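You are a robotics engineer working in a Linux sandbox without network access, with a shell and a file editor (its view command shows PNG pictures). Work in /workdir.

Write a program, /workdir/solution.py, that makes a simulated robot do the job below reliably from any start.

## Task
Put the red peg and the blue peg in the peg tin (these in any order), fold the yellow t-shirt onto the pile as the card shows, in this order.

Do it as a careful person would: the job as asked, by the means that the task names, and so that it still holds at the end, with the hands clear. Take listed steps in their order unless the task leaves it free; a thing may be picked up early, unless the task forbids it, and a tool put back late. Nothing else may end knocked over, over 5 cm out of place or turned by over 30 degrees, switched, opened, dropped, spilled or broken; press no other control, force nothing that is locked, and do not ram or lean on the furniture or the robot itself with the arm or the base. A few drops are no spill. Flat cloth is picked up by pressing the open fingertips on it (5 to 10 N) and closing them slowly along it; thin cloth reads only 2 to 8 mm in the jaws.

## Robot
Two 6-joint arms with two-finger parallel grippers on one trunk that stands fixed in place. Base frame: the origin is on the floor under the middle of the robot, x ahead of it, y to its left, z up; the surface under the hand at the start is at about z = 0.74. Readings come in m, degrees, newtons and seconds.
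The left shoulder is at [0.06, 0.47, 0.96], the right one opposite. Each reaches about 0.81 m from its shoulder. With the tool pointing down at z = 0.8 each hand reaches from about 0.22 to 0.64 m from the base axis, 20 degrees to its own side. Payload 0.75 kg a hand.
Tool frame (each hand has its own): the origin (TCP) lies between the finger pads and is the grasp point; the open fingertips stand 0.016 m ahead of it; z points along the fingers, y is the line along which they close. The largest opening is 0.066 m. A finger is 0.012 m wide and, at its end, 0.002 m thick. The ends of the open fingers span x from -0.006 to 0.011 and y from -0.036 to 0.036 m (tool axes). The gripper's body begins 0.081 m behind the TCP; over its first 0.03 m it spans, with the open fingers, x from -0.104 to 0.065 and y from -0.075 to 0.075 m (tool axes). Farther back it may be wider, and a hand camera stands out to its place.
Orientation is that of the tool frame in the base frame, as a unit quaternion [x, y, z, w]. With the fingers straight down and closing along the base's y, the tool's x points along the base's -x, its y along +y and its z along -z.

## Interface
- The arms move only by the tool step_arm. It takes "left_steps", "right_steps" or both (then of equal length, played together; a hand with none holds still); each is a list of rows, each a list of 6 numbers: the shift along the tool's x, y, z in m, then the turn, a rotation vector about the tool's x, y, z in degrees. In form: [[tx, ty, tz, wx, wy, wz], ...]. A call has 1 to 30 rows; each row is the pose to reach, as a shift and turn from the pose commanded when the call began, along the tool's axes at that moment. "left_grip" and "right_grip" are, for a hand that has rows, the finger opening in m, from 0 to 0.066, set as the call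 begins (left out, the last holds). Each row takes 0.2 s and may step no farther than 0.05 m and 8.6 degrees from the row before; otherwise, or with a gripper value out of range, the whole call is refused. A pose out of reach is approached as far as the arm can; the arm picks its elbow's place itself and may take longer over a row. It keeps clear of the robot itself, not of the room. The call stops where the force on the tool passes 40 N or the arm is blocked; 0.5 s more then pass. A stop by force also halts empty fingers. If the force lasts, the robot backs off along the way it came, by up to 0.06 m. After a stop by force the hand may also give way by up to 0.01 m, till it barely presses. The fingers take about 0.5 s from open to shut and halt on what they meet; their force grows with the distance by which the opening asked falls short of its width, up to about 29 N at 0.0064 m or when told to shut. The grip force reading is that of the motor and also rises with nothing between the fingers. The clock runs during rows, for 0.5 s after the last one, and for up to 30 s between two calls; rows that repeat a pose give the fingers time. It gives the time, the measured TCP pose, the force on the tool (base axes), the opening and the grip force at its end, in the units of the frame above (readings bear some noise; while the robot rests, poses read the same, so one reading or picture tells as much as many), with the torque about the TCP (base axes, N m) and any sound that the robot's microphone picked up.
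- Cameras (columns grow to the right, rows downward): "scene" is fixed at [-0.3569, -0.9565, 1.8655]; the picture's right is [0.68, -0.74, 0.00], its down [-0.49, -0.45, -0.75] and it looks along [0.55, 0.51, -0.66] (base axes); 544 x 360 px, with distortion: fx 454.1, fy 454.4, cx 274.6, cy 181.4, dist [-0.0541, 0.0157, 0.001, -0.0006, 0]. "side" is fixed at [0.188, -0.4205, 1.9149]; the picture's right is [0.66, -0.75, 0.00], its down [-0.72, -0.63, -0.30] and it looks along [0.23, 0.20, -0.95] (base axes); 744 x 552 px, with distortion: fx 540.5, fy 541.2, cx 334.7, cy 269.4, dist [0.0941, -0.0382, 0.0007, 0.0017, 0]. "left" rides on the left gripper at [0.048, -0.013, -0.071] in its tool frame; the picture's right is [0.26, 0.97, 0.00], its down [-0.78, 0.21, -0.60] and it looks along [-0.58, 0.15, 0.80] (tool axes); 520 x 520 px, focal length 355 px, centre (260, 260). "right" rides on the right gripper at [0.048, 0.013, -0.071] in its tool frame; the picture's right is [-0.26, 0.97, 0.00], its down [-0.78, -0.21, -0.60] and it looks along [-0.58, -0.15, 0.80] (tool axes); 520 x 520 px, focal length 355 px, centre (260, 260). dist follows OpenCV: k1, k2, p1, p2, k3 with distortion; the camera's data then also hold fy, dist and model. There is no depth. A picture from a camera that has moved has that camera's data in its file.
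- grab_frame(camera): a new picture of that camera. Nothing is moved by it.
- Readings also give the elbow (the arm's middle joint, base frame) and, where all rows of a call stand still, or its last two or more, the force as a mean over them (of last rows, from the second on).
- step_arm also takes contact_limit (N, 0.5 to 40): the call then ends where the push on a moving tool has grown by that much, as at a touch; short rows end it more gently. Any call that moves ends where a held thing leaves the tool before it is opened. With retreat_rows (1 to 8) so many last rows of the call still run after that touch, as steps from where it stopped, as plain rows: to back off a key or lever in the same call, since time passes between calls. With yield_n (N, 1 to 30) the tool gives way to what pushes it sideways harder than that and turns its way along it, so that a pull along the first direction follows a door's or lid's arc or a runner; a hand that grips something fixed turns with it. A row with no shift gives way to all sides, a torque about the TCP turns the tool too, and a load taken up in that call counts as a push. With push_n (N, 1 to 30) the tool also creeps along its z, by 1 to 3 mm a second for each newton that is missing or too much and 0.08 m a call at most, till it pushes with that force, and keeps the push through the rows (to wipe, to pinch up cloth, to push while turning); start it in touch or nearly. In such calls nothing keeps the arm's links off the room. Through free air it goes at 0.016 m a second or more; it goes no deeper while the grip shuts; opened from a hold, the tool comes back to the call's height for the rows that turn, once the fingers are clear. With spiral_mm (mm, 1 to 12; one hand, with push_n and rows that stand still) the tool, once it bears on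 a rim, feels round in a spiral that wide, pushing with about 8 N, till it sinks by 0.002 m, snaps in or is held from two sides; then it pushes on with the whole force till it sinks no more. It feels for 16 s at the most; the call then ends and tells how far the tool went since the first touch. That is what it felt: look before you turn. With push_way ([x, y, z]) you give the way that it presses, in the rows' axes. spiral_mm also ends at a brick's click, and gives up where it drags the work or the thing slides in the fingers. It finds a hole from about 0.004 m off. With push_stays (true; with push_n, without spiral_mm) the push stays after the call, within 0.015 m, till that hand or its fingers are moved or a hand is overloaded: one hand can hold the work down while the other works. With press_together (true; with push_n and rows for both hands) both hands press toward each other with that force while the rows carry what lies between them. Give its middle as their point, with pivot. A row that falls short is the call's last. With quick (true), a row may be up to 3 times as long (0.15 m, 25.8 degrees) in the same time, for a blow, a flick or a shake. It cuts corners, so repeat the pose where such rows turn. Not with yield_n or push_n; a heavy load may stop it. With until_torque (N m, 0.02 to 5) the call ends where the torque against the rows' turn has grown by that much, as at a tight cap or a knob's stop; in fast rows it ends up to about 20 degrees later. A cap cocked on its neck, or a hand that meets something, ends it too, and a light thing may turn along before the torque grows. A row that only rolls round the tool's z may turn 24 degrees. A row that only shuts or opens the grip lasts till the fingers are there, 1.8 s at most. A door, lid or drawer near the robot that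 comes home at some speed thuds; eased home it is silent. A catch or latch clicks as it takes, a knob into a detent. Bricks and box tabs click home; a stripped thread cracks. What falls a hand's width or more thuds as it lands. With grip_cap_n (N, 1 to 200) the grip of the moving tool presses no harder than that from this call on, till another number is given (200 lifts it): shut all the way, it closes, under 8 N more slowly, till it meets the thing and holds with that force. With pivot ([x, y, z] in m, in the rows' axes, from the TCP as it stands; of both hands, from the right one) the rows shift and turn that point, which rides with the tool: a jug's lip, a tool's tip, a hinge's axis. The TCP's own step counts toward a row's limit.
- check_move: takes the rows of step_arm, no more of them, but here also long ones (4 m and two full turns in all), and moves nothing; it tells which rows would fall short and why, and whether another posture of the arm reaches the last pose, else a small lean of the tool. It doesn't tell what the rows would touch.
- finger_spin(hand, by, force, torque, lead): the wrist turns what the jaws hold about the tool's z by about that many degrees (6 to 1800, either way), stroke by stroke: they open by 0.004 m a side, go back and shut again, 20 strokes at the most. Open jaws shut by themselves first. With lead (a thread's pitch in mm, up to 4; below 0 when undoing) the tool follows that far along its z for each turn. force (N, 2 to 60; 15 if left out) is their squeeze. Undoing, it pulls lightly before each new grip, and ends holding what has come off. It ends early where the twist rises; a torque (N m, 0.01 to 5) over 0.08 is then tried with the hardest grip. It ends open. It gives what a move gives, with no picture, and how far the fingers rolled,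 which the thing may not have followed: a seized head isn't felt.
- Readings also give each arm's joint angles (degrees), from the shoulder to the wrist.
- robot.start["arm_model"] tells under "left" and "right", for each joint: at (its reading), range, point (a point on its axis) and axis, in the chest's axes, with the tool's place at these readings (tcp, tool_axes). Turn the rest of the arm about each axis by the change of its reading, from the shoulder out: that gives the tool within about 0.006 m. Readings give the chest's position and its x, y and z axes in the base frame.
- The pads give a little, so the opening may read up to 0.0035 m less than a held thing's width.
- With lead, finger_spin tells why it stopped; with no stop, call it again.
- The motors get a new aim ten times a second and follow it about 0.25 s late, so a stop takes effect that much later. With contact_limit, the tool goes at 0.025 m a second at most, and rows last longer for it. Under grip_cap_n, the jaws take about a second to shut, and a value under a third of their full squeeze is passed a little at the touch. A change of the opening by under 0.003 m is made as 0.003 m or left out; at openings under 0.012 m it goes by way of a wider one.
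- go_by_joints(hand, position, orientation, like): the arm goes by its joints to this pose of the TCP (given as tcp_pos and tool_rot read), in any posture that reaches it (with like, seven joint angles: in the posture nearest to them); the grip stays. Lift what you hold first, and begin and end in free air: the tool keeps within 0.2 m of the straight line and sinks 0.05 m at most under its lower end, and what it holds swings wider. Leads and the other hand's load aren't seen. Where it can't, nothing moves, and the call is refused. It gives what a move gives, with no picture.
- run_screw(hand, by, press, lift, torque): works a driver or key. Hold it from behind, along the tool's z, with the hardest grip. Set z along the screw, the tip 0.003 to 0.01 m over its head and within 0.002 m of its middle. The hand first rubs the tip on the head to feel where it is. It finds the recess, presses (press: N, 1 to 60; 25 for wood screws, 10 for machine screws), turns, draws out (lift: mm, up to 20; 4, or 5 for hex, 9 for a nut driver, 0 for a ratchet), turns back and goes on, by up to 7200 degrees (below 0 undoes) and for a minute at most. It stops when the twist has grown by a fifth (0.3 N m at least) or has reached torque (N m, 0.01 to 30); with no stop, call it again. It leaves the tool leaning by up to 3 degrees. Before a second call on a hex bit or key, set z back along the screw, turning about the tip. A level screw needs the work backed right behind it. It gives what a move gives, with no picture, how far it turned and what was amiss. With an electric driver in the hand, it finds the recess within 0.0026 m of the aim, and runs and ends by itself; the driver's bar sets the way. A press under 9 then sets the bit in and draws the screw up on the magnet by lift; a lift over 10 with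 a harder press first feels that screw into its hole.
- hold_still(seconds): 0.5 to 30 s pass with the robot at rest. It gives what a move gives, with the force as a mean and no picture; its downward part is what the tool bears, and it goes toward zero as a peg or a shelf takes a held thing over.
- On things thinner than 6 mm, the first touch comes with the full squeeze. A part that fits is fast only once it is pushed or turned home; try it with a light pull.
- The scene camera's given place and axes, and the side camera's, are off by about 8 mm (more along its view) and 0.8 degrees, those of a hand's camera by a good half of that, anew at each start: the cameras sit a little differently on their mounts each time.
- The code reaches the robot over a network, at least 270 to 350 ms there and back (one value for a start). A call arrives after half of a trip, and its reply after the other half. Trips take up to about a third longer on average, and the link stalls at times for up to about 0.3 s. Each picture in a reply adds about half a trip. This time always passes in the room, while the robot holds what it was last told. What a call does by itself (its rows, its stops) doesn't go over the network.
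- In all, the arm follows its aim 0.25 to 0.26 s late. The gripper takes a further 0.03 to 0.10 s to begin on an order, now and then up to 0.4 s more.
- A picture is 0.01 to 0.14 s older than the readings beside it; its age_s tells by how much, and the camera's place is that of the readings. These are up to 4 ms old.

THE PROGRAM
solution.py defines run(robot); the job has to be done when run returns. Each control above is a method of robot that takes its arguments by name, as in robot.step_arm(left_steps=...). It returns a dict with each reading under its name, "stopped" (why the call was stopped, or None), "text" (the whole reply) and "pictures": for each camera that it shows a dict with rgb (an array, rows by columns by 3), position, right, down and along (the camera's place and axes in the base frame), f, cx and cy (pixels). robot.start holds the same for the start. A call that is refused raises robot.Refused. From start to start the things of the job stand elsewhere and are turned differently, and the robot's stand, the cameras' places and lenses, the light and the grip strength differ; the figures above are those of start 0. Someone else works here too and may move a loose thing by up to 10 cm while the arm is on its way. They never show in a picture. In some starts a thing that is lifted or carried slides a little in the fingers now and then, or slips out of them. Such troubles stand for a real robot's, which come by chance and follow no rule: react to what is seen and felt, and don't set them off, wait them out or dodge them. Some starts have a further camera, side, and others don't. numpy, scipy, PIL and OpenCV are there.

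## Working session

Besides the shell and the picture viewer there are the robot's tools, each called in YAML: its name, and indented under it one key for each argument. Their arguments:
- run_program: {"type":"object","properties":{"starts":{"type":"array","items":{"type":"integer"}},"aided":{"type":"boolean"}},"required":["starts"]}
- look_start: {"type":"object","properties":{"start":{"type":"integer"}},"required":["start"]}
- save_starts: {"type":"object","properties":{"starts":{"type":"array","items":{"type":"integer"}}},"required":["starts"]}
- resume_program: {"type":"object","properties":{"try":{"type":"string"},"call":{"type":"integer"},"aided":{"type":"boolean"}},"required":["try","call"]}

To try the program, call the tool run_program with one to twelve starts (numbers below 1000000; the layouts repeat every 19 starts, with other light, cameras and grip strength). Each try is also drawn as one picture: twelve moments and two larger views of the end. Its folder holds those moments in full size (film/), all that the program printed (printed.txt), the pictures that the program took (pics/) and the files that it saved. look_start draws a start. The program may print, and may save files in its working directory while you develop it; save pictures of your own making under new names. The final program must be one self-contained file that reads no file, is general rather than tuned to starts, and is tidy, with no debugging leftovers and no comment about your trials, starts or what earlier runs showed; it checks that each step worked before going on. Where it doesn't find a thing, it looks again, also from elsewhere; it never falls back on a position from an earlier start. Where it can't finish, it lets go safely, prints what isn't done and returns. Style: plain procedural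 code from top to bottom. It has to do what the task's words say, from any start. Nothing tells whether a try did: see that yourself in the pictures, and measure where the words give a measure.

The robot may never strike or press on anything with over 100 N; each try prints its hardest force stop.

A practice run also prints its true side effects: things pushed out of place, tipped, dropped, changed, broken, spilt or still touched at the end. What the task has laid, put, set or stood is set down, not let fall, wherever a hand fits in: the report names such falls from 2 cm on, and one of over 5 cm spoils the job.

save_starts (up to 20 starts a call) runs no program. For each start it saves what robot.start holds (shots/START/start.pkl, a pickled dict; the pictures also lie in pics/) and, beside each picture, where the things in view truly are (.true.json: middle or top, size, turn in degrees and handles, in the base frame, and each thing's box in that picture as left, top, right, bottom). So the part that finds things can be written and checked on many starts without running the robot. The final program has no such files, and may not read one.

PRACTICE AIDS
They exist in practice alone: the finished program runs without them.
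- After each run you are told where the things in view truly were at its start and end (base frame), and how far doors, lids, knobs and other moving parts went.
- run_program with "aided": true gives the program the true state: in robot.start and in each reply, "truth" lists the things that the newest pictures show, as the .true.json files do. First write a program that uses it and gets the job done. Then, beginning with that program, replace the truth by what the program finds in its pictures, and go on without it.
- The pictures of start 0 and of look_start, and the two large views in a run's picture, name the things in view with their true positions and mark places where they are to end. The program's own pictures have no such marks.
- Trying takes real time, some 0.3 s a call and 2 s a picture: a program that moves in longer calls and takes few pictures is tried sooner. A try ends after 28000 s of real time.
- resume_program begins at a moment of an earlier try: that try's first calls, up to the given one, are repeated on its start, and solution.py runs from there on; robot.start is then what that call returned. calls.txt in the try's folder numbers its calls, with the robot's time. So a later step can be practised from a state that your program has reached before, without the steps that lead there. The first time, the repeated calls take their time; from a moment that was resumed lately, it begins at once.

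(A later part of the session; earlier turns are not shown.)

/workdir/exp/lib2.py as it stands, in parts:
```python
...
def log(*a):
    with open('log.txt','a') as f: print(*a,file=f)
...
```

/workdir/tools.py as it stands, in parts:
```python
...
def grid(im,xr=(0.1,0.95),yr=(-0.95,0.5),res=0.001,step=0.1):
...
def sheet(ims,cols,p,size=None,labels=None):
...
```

```bash
cd /workdir; cat runs/011_start2/solution.py; nproc; free -g
```

```text
import numpy as np, cv2, time, os, re, json
from scipy.spatial.transform import Rotation as Rot
np.set_printoptions(precision=4, suppress=True, linewidth=160)
S = {}
def log(*a):
    with open('log.txt','a') as f: print(*a,file=f)
def tool_rot(heading, tilt=0.0, roll=0.0):
    return Rot.from_euler('ZY',[heading,-tilt],degrees=True).as_matrix() @ np.diag([-1.,1,-1]) @ Rot.from_euler('z',roll,degrees=True).as_matrix()
def measured(hand):
    r=S['last']; return np.array(r[hand+'_tcp_pos']), Rot.from_quat(r[hand+'_tool_rot']).as_matrix()
def init(robot):
    S['robot']=robot; S['last']=robot.start; S['t0']=time.time()
    for h in ('left','right'): S[h]=measured(h)
def show(tag='',hand='right'):
    r=S['last']; p,R=measured(hand); c,C=S[hand]
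    log(f"{tag} t={r['time']:.1f}/{time.time()-S['t0']:.0f} p={p} p-c={((p-c)*1000).round(1)} F={r[hand+'_force']} gap={r[hand+'_finger_gap']} gf={r[hand+'_gripper_force']} {r['stopped'] or ''}", [l for l in r['text'].split('\n') if 'reach' in l or 'sound' in l or 'heard' in l] or '')
def move(poses, step=0.04, turn=8.0, grip=None, hold=0, hand='right', **kw):
    p0,R0=S[hand]; rows=[]
    for p,R in poses:
        p=np.array(p,float); R=R0 if R is None else R
        w=Rot.from_matrix(R0.T@R).as_rotvec()
        n=max(1,int(np.ceil(max(np.linalg.norm(p-p0)/step,np.degrees(np.linalg.norm(w))/turn)-1e-6)))
        for k in range(1,n+1): rows.append((p0+(p-p0)*k/n,R0@Rot.from_rotvec(w*k/n).as_matrix()))
        p0,R0=p,R
    if not rows: rows=[S[hand]]
    rows+= [rows[-1]]*hold
    while rows:
        part,rows=rows[:30],rows[30:]
        c,C=S[hand]
        a={hand+'_steps':[[*map(float,C.T@(p-c)),*map(float,np.degrees(Rot.from_matrix(C.T@R).as_rotvec()))] for p,R in part]}
        if grip is not None: a[hand+'_grip']=grip
        S['last']=S['robot'].step_arm(**a,**kw)
        S[hand]=part[-1]
        if S['last']['stopped'] or 'out of reach' in S['last']['text']:
            show('STOP',hand); S[hand]=measured(hand); break
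    return S['last']
def grab(cam,tag=None):
    r=S['robot'].grab_frame(camera=cam); c=r['pictures'][cam]
    if 'truth' in r: S['truth']=r['truth']
    if tag:
        S['n']=S.get('n',0)+1; n=f"k{S['n']:02d}_{tag}_{cam}"
        cv2.imwrite(n+'.png',c['rgb'][...,::-1]); json.dump({k:(v.tolist() if hasattr(v,'tolist') else v) for k,v in c.items() if k!='rgb'},open(n+'.json','w'))
    return c
SH={'left':np.array([0.06,0.47,0.96]),'right':np.array([0.06,-0.47,0.96])}
def joints(hand,p,R):
    a,b=0.3059,0.3
    w=np.array(p)-0.2*R[:,2]-SH[hand]; r=np.hypot(w[0],w[1]); d=np.hypot(r,w[2])
    c=(d*d-a*a-b*b)/(2*a*b)
    if abs(c)>1: return None
    be=np.arccos(c); up=np.arctan2(r,w[2])-np.arctan2(b*np.sin(be),a+b*np.cos(be))
    f=np.array([w[0]/r*np.sin(up+be),w[1]/r*np.sin(up+be),np.cos(up+be)])
    return np.degrees([np.arctan2(w[1],w[0]),up,be,np.arccos(f@R[:,2])])+[0,-11.31,11.31,0]
def reach(hand,p,R):
    q=joints(hand,p,R); return q is not None and q[1]<69 and q[2]>16 and q[3]<124
def thing(name):
    T=S.get('truth') or S['robot'].start['truth']
    if isinstance(T,dict): T=T['things']
    return [t for t in T if t['name']==name][0]
def frame():
    c=np.array(thing('yellow t-shirt')['own_corners']); o=(c[0]+c[1])[:2]/2; v=(c[1]-c[0])[:2]; v/=np.linalg.norm(v)
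    S['o'],S['u'],S['v']=o,np.array([v[1],-v[0]]),v
def W(u,v,z=None):
    p=S['o']+u*S['u']+v*S['v']; return p if z is None else np.array([*p,z])
def L(p): d=np.array(p)[:2]-S['o']; return np.array([d@S['u'],d@S['v']])
def marks():
    t=thing('yellow t-shirt'); m=[L(c) for c in t['own_corners']]+[L(t['neck'])]
    log('  marks ER,EL,BL,BR,neck',(np.array(m)*1000).round().astype(int).tolist(),t['top_z']); return m
TZ=0.74
def tcp(tip,R): return np.array(tip)-0.016*R[:,2]

TEMPL=np.array([[0,-0.1662],[0,0.1662],[0.3465,0.2523],[0.3465,-0.2523],[0.4346,0]])
def refit(idx):
    t=thing('yellow t-shirt'); P=np.array([c[:2] for c in t['own_corners']]+[t['neck'][:2]])[idx]; Q=TEMPL[idx]
    a=(P-P.mean(0))@[1,1j]; b=(Q-Q.mean(0))@[1,1j]; r=(a*b.conj()).sum(); r/=abs(r)
    S['u']=np.array([r.real,r.imag]); S['v']=np.array([-r.imag,r.real]); S['o']=P.mean(0)-Q.mean(0)[0]*S['u']-Q.mean(0)[1]*S['v']
    log('  frame',S['o'],np.degrees(np.angle(r)).round(1))
def yaw(): return np.degrees(np.arctan2(S['u'][1],S['u'][0]))
def lean(p,heading,least=0,roll=0):
    for t in range(least,56,3):
        R=tool_rot(heading,t,roll)
        if reach('right',tcp(p,R)+[0,0,-0.01],R) and reach('right',tcp(p,R)+0.012*R[:,2],R): return R
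    log('NO REACH',p,heading); return R
def D(d): return np.array([*(d[0]*S['u']+d[1]*S['v']),0])
def land(p,R,w,depth=0.008,then=(),z=0.05):
    p=np.array(p); up=np.array([0,0,1.])
    cur=S['right']
    pre=[(cur[0]+[0,0,0.04],cur[1])] if cur[0][2]<0.80 else []
    move(pre+[(tcp(p+up*z,R),R),(tcp(p+up*0.02,R),R),(tcp(p+up*0.012,R),R)],grip=w); show('near')
    e=tcp(p,R)-measured('right')[0]; e[2]=0
    c=tcp(p-up*depth,R)+0.7*e
    move([(c,R),(c,R)]+[(c+d,R) for d in then],step=0.007,hold=1); show('press')
def park(tag,look=False):
    p,R=S['right']
    move([(p+[0,0,0.06],R),((0.25,-0.78,0.98),tool_rot(-40))],step=0.048,turn=8.5); show('park')
    grab('side',tag); return marks()
def variant():
    m=re.search(r'start(\d+)',os.getcwd())
    return int(m.group(1))//19 if m else None
def slerp(R0,R1,s): return R0@Rot.from_rotvec(Rot.from_matrix(R0.T@R1).as_rotvec()*s).as_matrix()
F=0.09
def arc(a,b,R,R1,h,z0=0.008,z1=0.016,n=8):
    pts=[]
    for q in np.linspace(0,1,n+1)[1:]:
        s=(1-np.cos(np.pi*q))/2; Rt=slerp(R,R1,s)
        pts.append((tcp(W(*(a+(b-a)*s),TZ+z0+h*np.sin(np.pi*q)+(z1-z0)*s),Rt),Rt))
    return pts
def side(sg,w=0.04,e=0.025,t=0.55,k=0.4,brush=0.03,short=0.015,over=(0,0),idx=None):
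    C=np.array([0.255,0.205*sg]); B=np.array([0.3465,0.2523*sg]); al=(B-C)/np.linalg.norm(B-C); n=np.array([al[1]*sg,-al[0]*sg])
    inner=C+(B-C)*t+n*e; hd=sg*27.3; g=inner.copy()
    if idx is not None: g=g+idx-B
    mid=g-n*w/2; R=lean(W(*mid,TZ),hd+yaw())
    land(W(*mid,TZ),R,w,then=[D(n)*w/2]); move([],hold=3,grip=0.0); show('pinch')
    d=abs(inner[1])-F; b=np.array([inner[0],sg*(F-d+short)]); o=b+[over[0],-sg*over[1]]
    R1=lean(W(*(b+[over[0],0]),TZ+0.02),-hd+yaw())
    pts=arc(g,o,R,R1,k*d,z1=0.024)
    if over[1]>0: pts+=arc(o,b+[0,sg*0.02],R1,R1,0.015,z0=0.024,z1=0.03,n=3)
    pts+=[(tcp(W(*b,TZ+0.017),R1),R1)]
    move(pts,step=0.02); show('carried')
    move([(S['right'][0],R1),(S['right'][0]+D([0,-sg*brush])+[0,0,0.004],R1)],step=0.01,grip=0.02); show('open')
def corner(sg,w=0.04,e=0.025):
    inner=np.array([0.025,sg*(0.166-e)]); n=np.array([0,-sg]); R=tool_rot(yaw(),-8)
    land(W(*(inner-n*w/2),TZ),R,w,then=[D(n)*w/2]); move([],hold=3,grip=0.0); show('pinch')
    b=np.array([0.03,sg*(2*F-abs(inner[1]))])
    move(arc(inner,b,R,R,0.025,n=6),step=0.02)
    move([(S['right'][0],R),(S['right'][0]+D([0,-sg*0.03])+[0,0,0.004],R)],step=0.01,grip=0.02); show('open')
def strip():
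    t=thing('yellow t-shirt'); c=np.array(t['own_corners']); nk=np.array(t['neck'][:2]); h=(c[0]+c[1])[:2]/2
    u=(nk-h)/np.linalg.norm(nk-h); S['u']=u; S['v']=np.array([-u[1],u[0]]); S['o']=nk-0.4346*u
def hemup(k=0.5,w=0.04,e=0.025,end=0.395):
    inner=np.array([e,0]); R=tool_rot(yaw(),0,-90)
    land(W(e-w/2,0,TZ),R,w,then=[D([w/2,0])]); move([],hold=3,grip=0.0); show('pinch'); grab('right','hempinch')
    b=np.array([end,0]); R1=lean(W(*b,TZ+0.03),yaw(),roll=-90)
    move(arc(inner,b,R,R1,k*0.19,z1=0.03,n=10),step=0.022); show('carried'); grab('side','hemheld')
    move([(S['right'][0],R1),(S['right'][0]+D([0.025,0])+[0,0,0.008],R1)],step=0.01,grip=0.02); show('open')
def turn(fold,pile,w=0.05,e=0.03,tilt=40,far=0.2):
    R=tool_rot(yaw(),0,-90)
    land(W(fold+e-w/2,0,TZ),R,w,depth=0.006,then=[D([w/2,0])*0.5]); move([],hold=3,grip=0.0); show('pinch'); grab('right','foldpinch')
    a=fold+e-w/4; Ru=lean(W(a+0.05,0,TZ+0.24),yaw(),roll=-90)
    move([(tcp(W(a+0.01,0,TZ+0.04),R),R),(tcp(W(a+0.06,0,TZ+0.15),Ru),Ru),(tcp(W(a+0.05,0,TZ+0.27),Ru),Ru)],step=0.02); show('lifted'); grab('scene','hang')
    c=np.array(pile[:2]); hd=pile[2]; d=np.array([np.cos(np.radians(hd)),np.sin(np.radians(hd))])
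    P=lambda s,z: np.array([*(c+d*s),z])
    m=np.array([0.45,-0.47,TZ+0.30]); y0=yaw()
    move([(m,tool_rot(y0+45,0,0)),(m,tool_rot(hd-45,0,0)),(m+[0.02,-0.03,0],tool_rot(hd,0,90))],step=0.025,turn=7); show('spun'); grab('scene','spun')
    R=tool_rot(hd,tilt,90); top=0.782
    move([(tcp(P(far,top+0.25),R),R),(tcp(P(far,top+0.19),R),R),(tcp(P(far-0.09,top+0.18),R),R)],step=0.02); grab('scene','lay')
    move([(tcp(P(-0.02,top+0.06),R),R),(tcp(P(-0.07,top+0.025),R),R),(tcp(P(-0.095,top+0.018),R),R)],step=0.015); show('laid'); grab('side','laid')
    move([(S['right'][0],R),(tcp(P(-0.14,top+0.022),R),R)],step=0.01,grip=0.022); show('open')
def away(tag):
    p,R=S['right']
    move([(p+[0,0,0.08],R),((0.33,-0.25,1.0),tool_rot(0))],step=0.048,turn=8.5); grab('side',tag); grab('scene',tag); marks()
def project(cam,P):
    d=np.asarray(P,float)-cam['position']; z=np.maximum(d@cam['along'],1e-3); x=d@cam['right']/z; y=d@cam['down']/z
    if 'dist' in cam:
        k1,k2,p1,p2,k3=cam['dist']; r2=np.minimum(x*x+y*y,2.0); s=1+k1*r2+k2*r2*r2+k3*r2**3
        x,y=x*s+2*p1*x*y+p2*(r2+2*x*x), y*s+p1*(r2+2*y*y)+2*p2*x*y
    return np.stack([cam['cx']+cam['f']*x,cam['cy']+cam.get('fy',cam['f'])*y],-1)
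def ypoints(c,z,near):
    X,Y=np.meshgrid(np.arange(0.12,0.85,0.002),np.arange(-0.95,0.2,0.002),indexing='ij')
    uv=project(c,np.stack([X,Y,np.full_like(X,z)],-1)).astype(np.float32)
    im=cv2.remap(c['rgb'],uv[...,0]-0.5,uv[...,1]-0.5,cv2.INTER_LINEAR).astype(float)+1
    r,g,b=im[...,0],im[...,1],im[...,2]
    m=((g-b)/r>0.41)&(g/r<1.05)&(r>50)
    m=cv2.morphologyEx(m.astype(np.uint8),cv2.MORPH_CLOSE,np.ones((3,3))); m=cv2.morphologyEx(m,cv2.MORPH_OPEN,np.ones((5,5)))
    n,lab,st,_=cv2.connectedComponentsWithStats(m); k=1+np.argmax(st[1:,4])
    return np.stack([X[lab==k],Y[lab==k]],-1)
def calib():
    move([((0.27,-0.75,0.98),tool_rot(-20))],step=0.049); P=ypoints(grab('side'),0.744,None); Q=(P-S['o'])@np.array([S['u'],S['v']]).T
    lo=Q[(Q[:,0]>0.03)&(Q[:,0]<0.2)]
    du=np.percentile(Q[abs(Q[:,1])<0.12,0],0.3); dv=np.percentile(lo[:,1],99.7)-0.166
    S['off']=du*S['u']+dv*S['v']; log('  side offset',S['off'])
def packet(tag,z=0.755):
    P=ypoints(grab('side',tag),z,None)-S['off']; best=None
    for a in np.radians(yaw()+np.arange(-25,25.1,0.5)):
        A=np.array([[np.cos(a),np.sin(a)],[-np.sin(a),np.cos(a)]]); Q=P@A.T; lo,hi=np.percentile(Q,[0.5,99.5],axis=0)
        if best is None or np.prod(hi-lo)<best[0]: best=(np.prod(hi-lo),A,lo,hi)
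    _,A,lo,hi=best; S['u'],S['v']=A; S['o']=((lo+hi)/2)@A; S['size']=hi-lo
    log('  packet',S['o'],round(yaw(),1),S['size'],'fill',round(len(P)*4e-6/best[0],3),'top',thing('yellow t-shirt')['top_z'])
def clear():
    p,R=S['right']
    q=p+[0,0,0.05]; q[:2]-=0.02*(q[:2]-SH['right'][:2])/np.linalg.norm(q[:2]-SH['right'][:2])
    move([(q,R),((0.27,-0.75,0.98),tool_rot(-20))],step=0.049,turn=8.5)
def hemup(k=0.5,w=0.04,e=0.025,end=0.40):
    inner=np.array([e,0]); R=tool_rot(yaw(),-12,-90)
    land(W(e-w/2,0,TZ+0.004),R,w,then=[D([w/2,0])]); move([],hold=1,grip=0.0); show('pinch')
    b=np.array([end,0]); R1=lean(W(end+0.025,0,TZ+0.03),yaw(),roll=-90)
    move(arc(inner,b,R,R1,k*0.19,z1=0.03,n=10),step=0.035); show('carried')
    move([(S['right'][0],R1),(S['right'][0]+D([0.025,0])+[0,0,0.008],R1)],step=0.01,grip=0.02); show('open')
def slide(to,hd,z=0.006,at=(0,0),roll=0):
    a=W(*at); R=lean(np.array([*a,TZ+z]),yaw(),roll=roll); c,s=np.cos(np.radians(hd)),np.sin(np.radians(hd))
    b=np.array(to)+[c*at[0]-s*at[1],s*at[0]+c*at[1]]; R1=Rot.from_euler('z',hd-yaw(),degrees=True).as_matrix()@R
    move([(tcp([*a,TZ+0.08],R),R),(tcp([*a,TZ+0.04],R),R)],grip=0.066)
    move([(tcp([*a,TZ+z],R),R)],step=0.012); show('slide press')
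    move([(tcp([*b,TZ+z],R1),R1)],step=0.02,hold=1); show('slid')
def sidetool(a):
    return Rot.from_rotvec(np.radians(a)*D([1,0])).as_matrix()@tool_rot(yaw())
def edgepinch(E,n,R,w=0.066,out=0.012,depth=0.007,follow=1.0):
    y=R[:,1]*np.sign(-R[:,1]@n); cs=-y@n
    def at(g,s,dz): return tcp(E-n*out+n*s+[0,0,dz]-y*g/2,R)
    move([(at(w,0,0.07),R),(at(w,0,0.035),R)],grip=w); show('near')
    e=at(w,0,0)-measured('right')[0]; e[2]=0; e*=0.7
    move([(at(w,0,-depth)+e,R)],step=0.012,hold=1); show('press')
    for g in (w*0.66,w*0.36):
        move([(at(g,(w-g)*cs*follow,-depth)+e,R)],step=0.02,grip=g); show('closing')
    move([(at(0.008,(w-0.008)*cs*follow,-depth)+e,R)],step=0.02,grip=0.0,hold=2); show('pinch')
    return (w-0.008)*cs*follow-out
def rollover(pile,a0=-20,a1=30,w=0.066,h=0.10,follow=1.0,over=0.085,pics=True):
    hw=S['size'][1]/2; R=sidetool(a0)
    e=edgepinch(W(0,hw,TZ),D([0,-1]),R,w=w,follow=follow)
    if pics: grab('right','pinch')
    v0=hw-e; vm=-hw-(2*hw-e)*0.75; vp=L(pile[:2])[1]; pts=[]; R1=sidetool(a1)
    for q in np.linspace(0,1,9)[1:]:
        s=(1-np.cos(np.pi*q*0.75))/(1-np.cos(np.pi*0.75)); Rt=slerp(R,R1,q)
        z=h*np.sin(np.pi*q*0.75) if q<0.67 else h+(over-h)*(q-0.67)/0.33
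        pts.append((tcp(W(0,v0+(vm-v0)*s,TZ+0.005+z),Rt),Rt))
    move(pts[:4],step=0.025)
    if pics: grab('scene','up')
    move(pts[4:],step=0.025); show('rolled')
    if pics: grab('scene','rolled'); grab('side','rolled')
    up=L(pile[:2])[0]; end=vp-hw+e
    move([(tcp(W(up/2,vp+0.05,TZ+over),R1),R1),(tcp(W(up,vp-0.02,TZ+over-0.008),R1),R1),(tcp(W(up,end,TZ+0.042+0.018),R1),R1)],step=0.02); show('dragged')
    if pics: grab('scene','dragged')
    p=S['right'][0]
    move([(p,R1),(p+D([0,-e-0.015])+[0,0,0.01],R1)],step=0.012,grip=0.035); show('open')
def away(tag):
    p,R=S['right']
    move([(p+[0,0,0.08],R),((0.30,-0.2,1.0),tool_rot(0))],step=0.049,turn=8.5); grab('side',tag); grab('scene',tag); marks()
def collardown(k=0.4,w=0.05,e=0.035,end=0.03):
    a=np.array([0.4346-e,0]); R=lean(W(0.4346-e+w/2,0,TZ),yaw(),roll=-90)
    land(W(0.4346-e+w/2,0,TZ+w/2*abs(R[2,1])*0.5),R,w,then=[D([-w/2,0])*0.6]); move([],hold=2,grip=0.0); show('pinch')
    b=np.array([end+e,0]); R1=tool_rot(yaw(),-15,-90)
    move(arc(a,b,R,R1,k*0.19,z1=0.03,n=10),step=0.03); show('carried')
    move([(S['right'][0],R1),(S['right'][0]+D([-0.04,0])+[0,0,0.008],R1)],step=0.01,grip=0.025); show('open')
def preload(p,F=7.0):
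    r=np.linalg.norm(np.array(p)[:2]-SH['right'][:2]); return F*r*r/210
def edgepinch(E,n,R,w=0.066,out=0.012,F=7.0,follow=1.0,stages=(0.66,0.36)):
    y=R[:,1]*np.sign(-R[:,1]@n); cs=-y@n; depth=preload(E,F)
    def at(g,s,dz): return tcp(E-n*out+n*s+[0,0,dz]-y*g/2,R)
    move([(at(w,0,0.07),R),(at(w,0,0.035),R)],grip=w); show('near')
    e=at(w,0,0)-measured('right')[0]; e[2]=0; e*=0.7
    move([(at(w,0,-depth)+e,R)],step=0.012,hold=1); show('press')
    for g in w*np.array(stages):
        move([(at(g,(w-g)*cs*follow,-depth)+e,R)],step=0.02,grip=float(g)); show('closing')
    move([(at(0.008,(w-0.008)*cs*follow,-depth)+e,R)],step=0.02,grip=0.0,hold=2); show('pinch')
    return (w-0.008)*cs*follow-out
def hemup(k=0.4,w=0.05,out=0.012,end=0.385,tilt=1,follow=0.8,step=0.03,quick=False,back=0.0):
    R=tool_rot(yaw(),tilt,-90)
    e=edgepinch(W(0,0,TZ+0.001),D([1,0]),R,w=w,out=out,follow=follow,stages=(0.5,))
    b=np.array([end+0.025-e,0]); R1=lean(W(b[0]+0.03,0,TZ+0.03),yaw(),roll=-90)
    if quick: move(arc(np.array([e,0]),b,R,R1,k*0.19,z1=0.035,n=4),step=0.15,turn=25,quick=True)
    else: move(arc(np.array([e,0]),b,R,R1,k*0.19,z1=0.03,n=10),step=step)
    show('carried')
    move([(S['right'][0],R1),(S['right'][0]+D([0.03,0])+[0,0,0.008],R1)],step=0.012,grip=0.025); show('open')
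def rollover(pile,a0=-20,a1=35,w=0.066,h=0.14,follow=0.7,over=0.10,du=0.0,extra=0.035,high=0.0):
    hw=S['size'][1]/2; R=sidetool(a0)
    e=edgepinch(W(du,hw,TZ+0.001),D([0,-1]),R,w=w,follow=follow,F=8)
    v0=hw-e; vm=-hw-(2*hw-e)*0.75; up,vp=L(pile[:2]); pts=[]; R1=sidetool(a1)
    for q in np.linspace(0,1,9)[1:]:
        s=(1-np.cos(np.pi*q*0.75))/(1-np.cos(np.pi*0.75)); Rt=slerp(R,R1,q)
        z=h*np.sin(np.pi*q*0.75) if q<0.67 else h+(over-h)*(q-0.67)/0.33
        pts.append((tcp(W(du,v0+(vm-v0)*s,TZ+0.005+z),Rt),Rt))
    end=vp-hw+e-extra
    pts+=[(tcp(W(du+up/2,vp+0.05,TZ+over),R1),R1),(tcp(W(du+up,vp-0.02,TZ+over-0.008+high/2),R1),R1)]
    if high: pts+=[(tcp(W(du+up,end,TZ+0.06+high),R1),R1)]
    pts+=[(tcp(W(du+up,end,TZ+0.06),R1),R1)]
    move(pts,step=0.03); show('dragged'); grab('scene','dragged')
    p=S['right'][0]
    move([(p,R1),(p+D([0,-e-0.015])+[0,0,0.01],R1)],step=0.012,grip=0.035); show('open')
def away(tag):
    p,R=S['right']
    move([(p+[0,0,0.08],R),((0.47,-0.08,0.93),tool_rot(0))],step=0.049,turn=8.5); grab('side',tag); grab('scene',tag); marks()
def run(robot):
    init(robot); V=variant(); frame(); calib()
    for sg in (-1,1):
        side(sg,over=([0.012,0.024][V%2],0),short=0.02)
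        if sg<0: grab('side'); refit([1,2,4])
    grab('side'); strip(); slide(S['o']+[0.03,0],yaw(),z=0.0,at=(0.2,0))
    clear(); packet('a'); S['o']=S['o']-S['u']*S['size'][0]/2; pile=(0.379,-0.637,-3)
    hemup(**[dict(k=0.15),dict(k=0.28),dict(k=0.4,quick=True),dict(k=0.7,quick=True),dict(k=0.28,w=0.066),dict(k=1.0)][V//2]); clear(); packet('h')
    slide((pile[0]+0.0,pile[1]+0.39),pile[2],z=0.006); clear(); packet('s')
    P=dict(du=[0,0.02,0.04][V%3],**[dict(),dict(extra=0.06),dict(high=0.05,over=0.12),dict(over=0.075,h=0.16,a1=44)][V%4])
    rollover(pile,**P); away('z')
2
               total        used        free      shared  buff/cache   available
Mem:               3           0           3           0           0           3
Swap:              0           0           0
```

```bash
cd /workdir; sed -n '/^def clearstand/,$p' runs/013_start0/solution.py; grep -n "def " runs/013_start0/solution.py; cat runs/013_start3/log.txt; ls runs/013_start3 runs/013_start3/pics
```

```text
def clearstand(p,R):
    B=np.array([[x,y,-0.081] for x in (-0.104,0.075) for y in (-0.075,0.075)])@R.T+p
    return np.all((B[:,0]>0.19)|(B[:,2]>0.92))
def shot(hand,tag):
    r=S['robot'].grab_frame(camera=hand); S['truth']=r.get('truth'); p,R=measured(hand)
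    LOG.append(dict(tag=tag,hand=hand,cam=r['pictures'][hand],p=p,R=R,truth=r.get('truth'),q=S['last'][hand+'_joint angles']))
def look(hand,pt,dist,hd,tag):
    sg=1 if hand=='right' else -1
    ray=np.array([-0.44,-0.115*sg,0.89]); cam=np.array([0.048,0.013*sg,-0.071])
    for t in range(-20,45,4):
        R=tool_rot(hd,t); p=np.array(pt)-R@(ray*dist+cam); q=joints(hand,p,R)
        if q is not None and q[1]<67 and q[2]>22 and q[3]<120 and clearstand(p,R): break
    move([(p,R)],step=0.049,turn=8.5,hand=hand,grip=0.066); log(tag,t,p,S['last'][hand+'_joint angles']); shot(hand,tag)
def az(hand,p): return np.degrees(np.arctan2(p[1]-SH[hand][1],p[0]-SH[hand][0]))
def hover(hand,pt,hd,tag,z=0.05):
    for t in sorted(range(-24,45,3),key=abs):
        R=tool_rot(hd,t); p=tcp([pt[0],pt[1],TZ+z],R); q=joints(hand,p,R)
        if q is not None and q[1]<67 and q[2]>20 and q[3]<122 and clearstand(p,R): break
    else: log('no hover',tag); return
    c=S[hand]; move([(np.array([*c[0][:2],max(c[0][2],0.87)]),c[1]),(p+[0,0,0.05],R),(p,R)],step=0.049,turn=8.5,hand=hand); log(tag,t); shot(hand,tag)
def run(robot):
    init(robot); T={t['name']:t for t in (robot.start['truth']['things'] if isinstance(robot.start['truth'],dict) else robot.start['truth'])}; frame()
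    look('right',(0.44,-0.66,TZ),0.42,-15,'pile0')
    look('left',(0.40,0.22,TZ),0.42,-25,'L1'); look('left',(0.38,0.0,TZ),0.42,-45,'L2')
    for n in ('red peg','blue peg'):
        if n in T: a=az('left',T[n]['centre']); hover('left',T[n]['centre'],a+(T[n]['yaw']-a+90)%180-90,n,z=0.07)
    c=T['peg tin']['centre']; look('left',(*c[:2],0.775),0.24,az('left',c),'tin')
    move([((0.30,0.55,1.0),tool_rot(0))],hand='left',step=0.049)
    look('right',(0.45,-0.25,TZ),0.5,15,'shirt0'); look('right',W(0.2,0,TZ),0.45,10,'shirt1')
    hover('right',W(0.30,-0.225),-24,'sleeveR'); hover('right',W(0.30,0.225),30,'sleeveL')
    try:
        move([((0.35,-0.5,1.05),tool_rot(0))],step=0.049); look('right',(0.44,-0.66,TZ),0.42,-15,'pile1')
        t=thing('folded blue t-shirt'); look('right',(*t['centre'][:2],0.782),0.36,t['yaw']+90,'pile2'); look('right',(*t['centre'][:2],0.782),0.25,t['yaw']+90,'pile3')
    except Exception as e: log(e)
    pickle.dump((T,LOG),open('survey.pkl','wb'))
5:def log(*a):
7:def tool_rot(heading, tilt=0.0, roll=0.0):
9:def measured(hand):
11:def init(robot):
14:def show(tag='',hand='right'):
17:def move(poses, step=0.04, turn=8.0, grip=None, hold=0, hand='right', **kw):
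37:def grab(cam,tag=None):
45:def joints(hand,p,R):
53:def reach(hand,p,R):
55:def thing(name):
59:def frame():
62:def W(u,v,z=None):
64:def L(p): d=np.array(p)[:2]-S['o']; return np.array([d@S['u'],d@S['v']])
65:def marks():
69:def tcp(tip,R): return np.array(tip)-0.016*R[:,2]
72:def refit(idx):
77:def yaw(): return np.degrees(np.arctan2(S['u'][1],S['u'][0]))
78:def lean(p,heading,least=0,roll=0):
83:def D(d): return np.array([*(d[0]*S['u']+d[1]*S['v']),0])
84:def land(p,R,w,depth=0.008,then=(),z=0.05):
92:def park(tag,look=False):
96:def variant():
99:def slerp(R0,R1,s): return R0@Rot.from_rotvec(Rot.from_matrix(R0.T@R1).as_rotvec()*s).as_matrix()
102:def clearstand(p,R):
105:def shot(hand,tag):
108:def look(hand,pt,dist,hd,tag):
115:def az(hand,p): return np.degrees(np.arctan2(p[1]-SH[hand][1],p[0]-SH[hand][0]))
116:def hover(hand,pt,hd,tag,z=0.05):
122:def run(robot):
pile0 -20 [ 0.425  -0.6194  1.0713] [-21.5, 21.1, 0.0, 61.3, -1.6, 117.5, -7.1]
L1 -20 [0.3624 0.1986 1.0713] [39.4, 23.4, 0.0, 57.1, 5.7, 118.2, 16.6]
L2 -8 [0.289  0.041  1.0589] [61.4, 36.4, 0.0, 35.4, 2.4, 115.9, 17.1]
red peg 0
blue peg 0
tin -4 [0.4501 0.0914 0.9213] [44.1, 46.6, 0.0, 44.0, 0.2, 93.7, 1.1]
shirt0 -8 [ 0.3242 -0.2376  1.1343] [39.6, 4.8, 0.0, 70.1, 3.5, 112.5, 25.7]
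shirt1 -12 [ 0.416  -0.2566  1.0935] [29.2, 20.4, 0.0, 56.1, 3.8, 114.7, 20.5]
sleeveR 0
sleeveL 21
STOP t=33.3/34 p=[ 0.5564 -0.0917  0.773 ] p-c=[ 206.4  408.3 -277. ] F=[-8.2, -5.3, 1.4] gap=0.0661 gf=0.2 stopped in row 3 (right hand): the force on the tool passed its limit at 40 N (the readings are from after the stop); the commanded pose is now the measured one 
pile1 -20 [ 0.425  -0.6194  1.0713] [-21.4, 21.1, 0.0, 62.0, -1.9, 117.1, -7.3]
pile2 -20 [ 0.4877 -0.6521  1.0541] [-17.3, 34.6, 0.0, 42.9, -14.7, 117.1, -49.8]
pile3 -20 [ 0.5041 -0.6579  0.9456] [-17.3, 37.8, 0.0, 57.3, -13.5, 99.2, -45.3]
runs/013_start3:
calls.txt
film
film.png
log.txt
pics
printed.txt
solution.py
survey.pkl

runs/013_start3/pics:
000_left.json
000_left.png
000_right.json
000_right.png
000_scene.json
000_scene.png
000_side.json
000_side.png
002_right.json
002_right.png
004_left.json
004_left.png
007_left.json
007_left.png
009_left.json
009_left.png
012_left.json
012_left.png
014_left.json
014_left.png
018_right.json
018_right.png
020_right.json
020_right.png
023_right.json
023_right.png
025_right.json
025_right.png
029_right.json
029_right.png
032_right.json
032_right.png
034_right.json
034_right.png
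```

```bash
cd /workdir; cut -c1-260 runs/013_start3/calls.txt | sed -n 20,36p; cat runs/013_start3/printed.txt | cut -c1-400; python3 -c "
import pickle,numpy as np
T,L=pickle.load(open('runs/013_start3/survey.pkl','rb'))
for l in L: print(l['tag'],l['p'],l['q'])
print(T['yellow t-shirt'])
"; for k in 0 1 5 6 9 10 12 13 15 17 18; do echo $k; grep -E "sleeve|STOP|no hover" runs/013_start$k/log.txt|cut -c1-200; done
```

```text
20 31.5 s step_arm
21 31.8 s grab_frame
22 33.3 s step_arm
23 36.8 s step_arm
24 37.1 s grab_frame
25 39.0 s step_arm
26 39.4 s grab_frame
27 40.9 s step_arm
28 41.2 s grab_frame
pile0 [ 0.4236 -0.6188  1.0704] [-21.5, 21.1, 0.0, 61.3, -1.6, 117.5, -7.1]
L1 [0.3629 0.1995 1.0725] [39.4, 23.4, 0.0, 57.1, 5.7, 118.2, 16.6]
L2 [0.285  0.0412 1.0618] [61.4, 36.4, 0.0, 35.4, 2.4, 115.9, 17.1]
red peg [ 0.3167 -0.0038  0.832 ] [61.6, 45.0, 0.0, 64.1, -0.1, 70.6, -17.2]
blue peg [0.3833 0.027  0.8326] [53.9, 47.1, 0.0, 60.1, 0.0, 72.4, -75.0]
tin [0.4502 0.0905 0.9202] [44.1, 46.6, 0.0, 44.0, 0.2, 93.7, 1.1]
shirt0 [ 0.3212 -0.2392  1.1347] [39.6, 4.8, 0.0, 70.1, 3.5, 112.5, 25.7]
shirt1 [ 0.415  -0.2578  1.0944] [29.2, 20.4, 0.0, 56.1, 3.8, 114.7, 20.5]
sleeveR [ 0.6142 -0.4995  0.8116] [-3.3, 50.5, 0.0, 57.7, 0.6, 71.7, 20.6]
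sleeveL [ 0.5848 -0.0511  0.8155] [39.7, 67.0, 0.0, 26.9, -4.0, 64.8, 10.4]
pile1 [ 0.4233 -0.619   1.0671] [-21.4, 21.1, 0.0, 62.0, -1.9, 117.1, -7.3]
pile2 [ 0.4865 -0.65    1.0507] [-17.3, 34.6, 0.0, 42.9, -14.7, 117.1, -49.8]
pile3 [ 0.5056 -0.6567  0.946 ] [-17.3, 37.8, 0.0, 57.3, -13.5, 99.2, -45.3]
{'name': 'yellow t-shirt', 'centre': [0.531, -0.28, 0.742], 'corners': [[0.291, -0.126, 0.742], [0.309, -0.458, 0.742], [0.659, -0.526, 0.743], [0.633, -0.022, 0.743]], 'top_z': 0.748, 'own_corners': [[0.309, -0.458, 0.742], [0.291, -0.126, 0.742], [0.633, -0.022, 0.743], [0.659, -0.526, 0.743]], 'lies_open': 1.0, 'neck': [0.734, -0.269, 0.742]}
0
sleeveR 0
STOP t=32.7/35 p=[ 0.4856 -0.0544  0.8508] p-c=[-1.8 -3.3 44.8] F=[-5.6, -6.5, 0.3] gap=0.066 gf=0.0  ['right hand out of reach, approached as far as the arm can: row 12 (row 12: joint 2 at its end (1
sleeveL 0
1
sleeveR 0
no hover sleeveL
5
STOP t=14.1/12 p=[0.2697 0.0348 0.874 ] p-c=[ 12.5 110.7  48.2] F=[-4.8, 8.7, 0.0] gap=0.066 gf=0.0  ['left hand out of reach, approached as far as the arm can: row 12 (row 12: joint 6 at its end (1 i
sleeveR 0
sleeveL 0
6
sleeveR 0
sleeveL 21
9
sleeveR 0
sleeveL 15
10
sleeveR 0
sleeveL 33
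12
no hover blue peg
sleeveR 0
sleeveL 3
13
sleeveR 0
sleeveL 12
15
sleeveR 0
sleeveL 33
17
sleeveR 0
sleeveL 33
18
sleeveR 3
sleeveL 36
```

View /workdir/runs/013_start3/film.png

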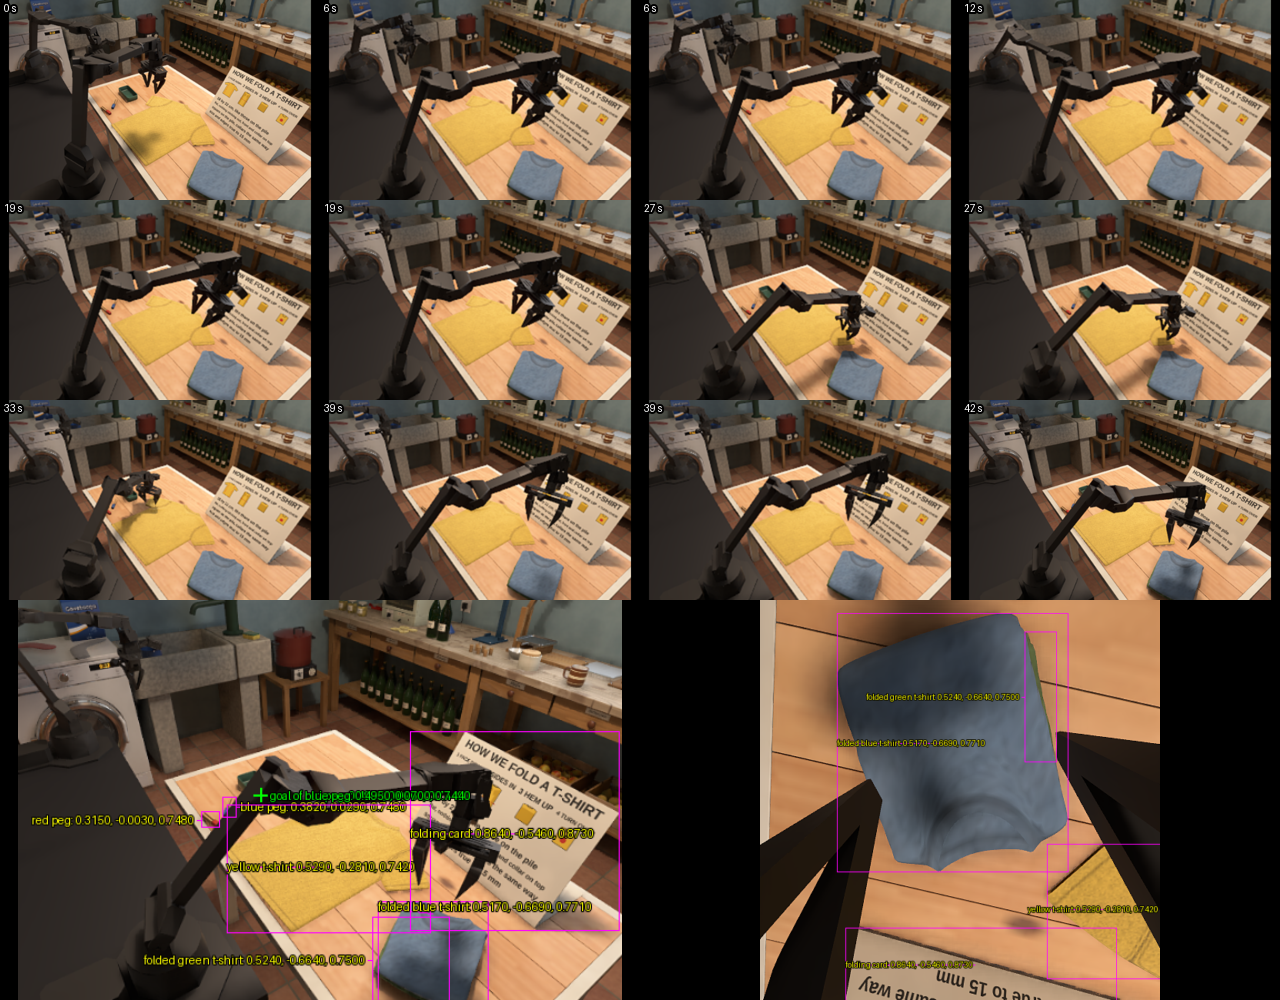

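```bash
cd /workdir
cat > sv.py <<'E'
import pickle,numpy as np,cv2
from tools import *
KS=[0,1,3,5,6,9,10,12,13,15,17,18]
SV={k:pickle.load(open(f'/workdir/runs/013_start{k}/survey.pkl','rb')) for k in KS}
def get(k,tag):
    r=[l for l in SV[k][1] if l['tag']==tag]; return r[0] if r else None
E
python3 -c "
from sv import *
ims=[];lab=[]
for k in KS:
  for t in ('L1','L2'): ims.append(get(k,t)['cam']['rgb']); lab.append(f'{k} {t}')
sheet(ims,6,'v/a.png',260,lab)
ims=[];lab=[]
for k in KS:
  for t in ('shirt1','pile2'): ims.append(get(k,t)['cam']['rgb']); lab.append(f'{k} {t}')
sheet(ims,6,'v/b.png',260,lab)
"
```

```text
(no output)
```

View /workdir/v/a.png

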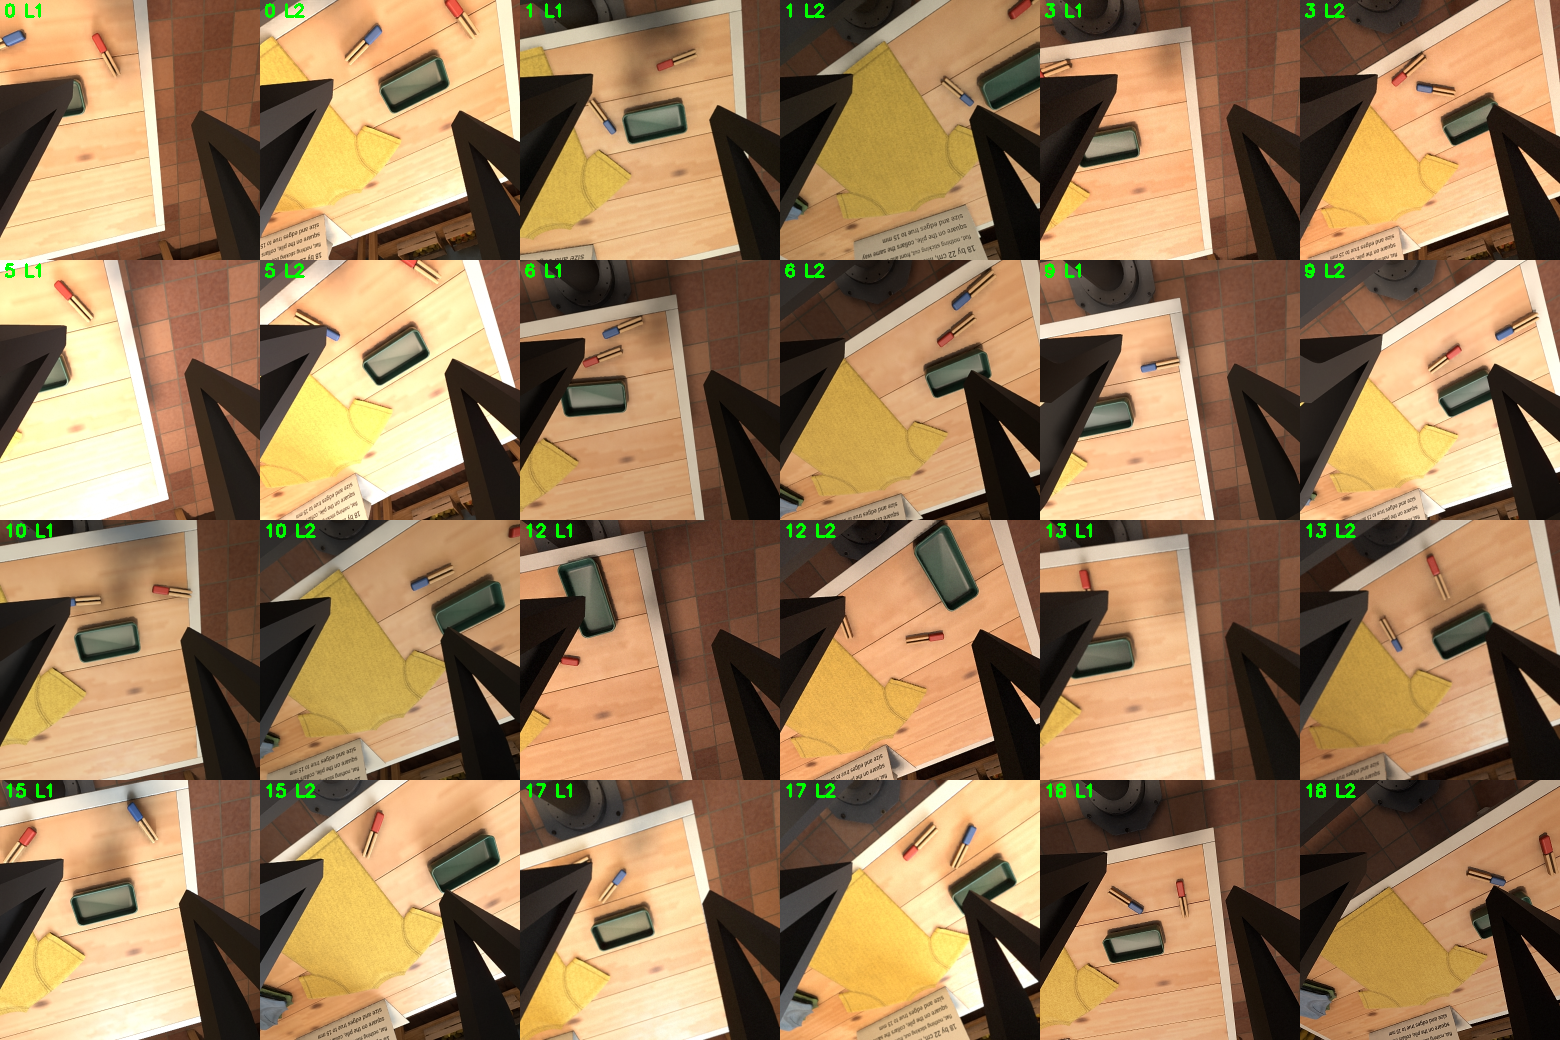

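View /workdir/v/b.png

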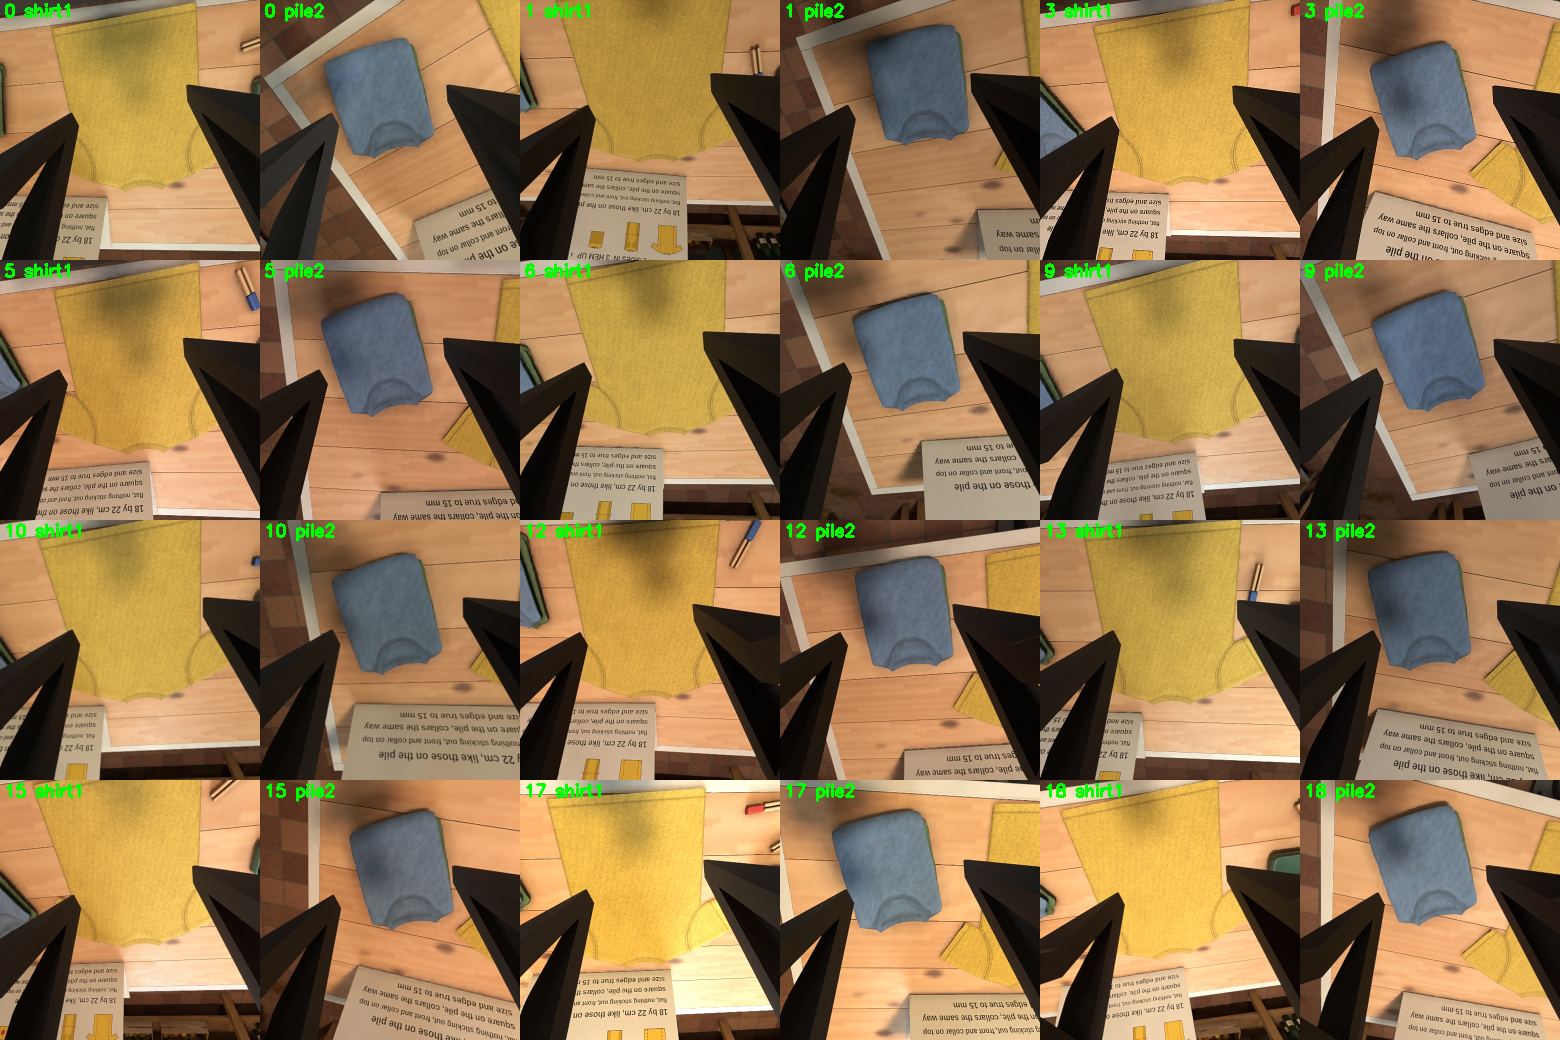

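```bash
cd /workdir; cat > cstat.py <<'E'
from sv import *
import matplotlib; matplotlib.use('Agg')
import matplotlib.pyplot as plt
fig,ax=plt.subplots(4,6,figsize=(18,11))
for i,k in enumerate(KS):
  for j,tags in enumerate((('L1','L2','red peg','blue peg','tin'),('shirt1','sleeveR','sleeveL','pile2'))):
    P=np.concatenate([cv2.GaussianBlur(get(k,t)['cam']['rgb'].astype(np.float32),(0,0),1).reshape(-1,3) for t in tags if get(k,t)])+4
    P=P[P.max(1)>45]
    a=np.log(P[:,0]/P[:,1]); b=np.log(P[:,1]/P[:,2])
    H,_,_=np.histogram2d(b,a,bins=150,range=[[-0.8,1.4],[-0.8,1.4]])
    A=ax.flat[2*i+j]; A.imshow(np.log(1+H),origin='lower',extent=[-.8,1.4,-.8,1.4],cmap='magma'); A.set_title(f'{k} {"LR"[j]}'); A.grid(alpha=.3)
plt.tight_layout(); plt.savefig('v/a.png',dpi=85)
E
python3 cstat.py 2>&1 | tail -3
```

```text
    import matplotlib; matplotlib.use('Agg')
    ^^^^^^^^^^^^^^^^^
ModuleNotFoundError: No module named 'matplotlib'
```

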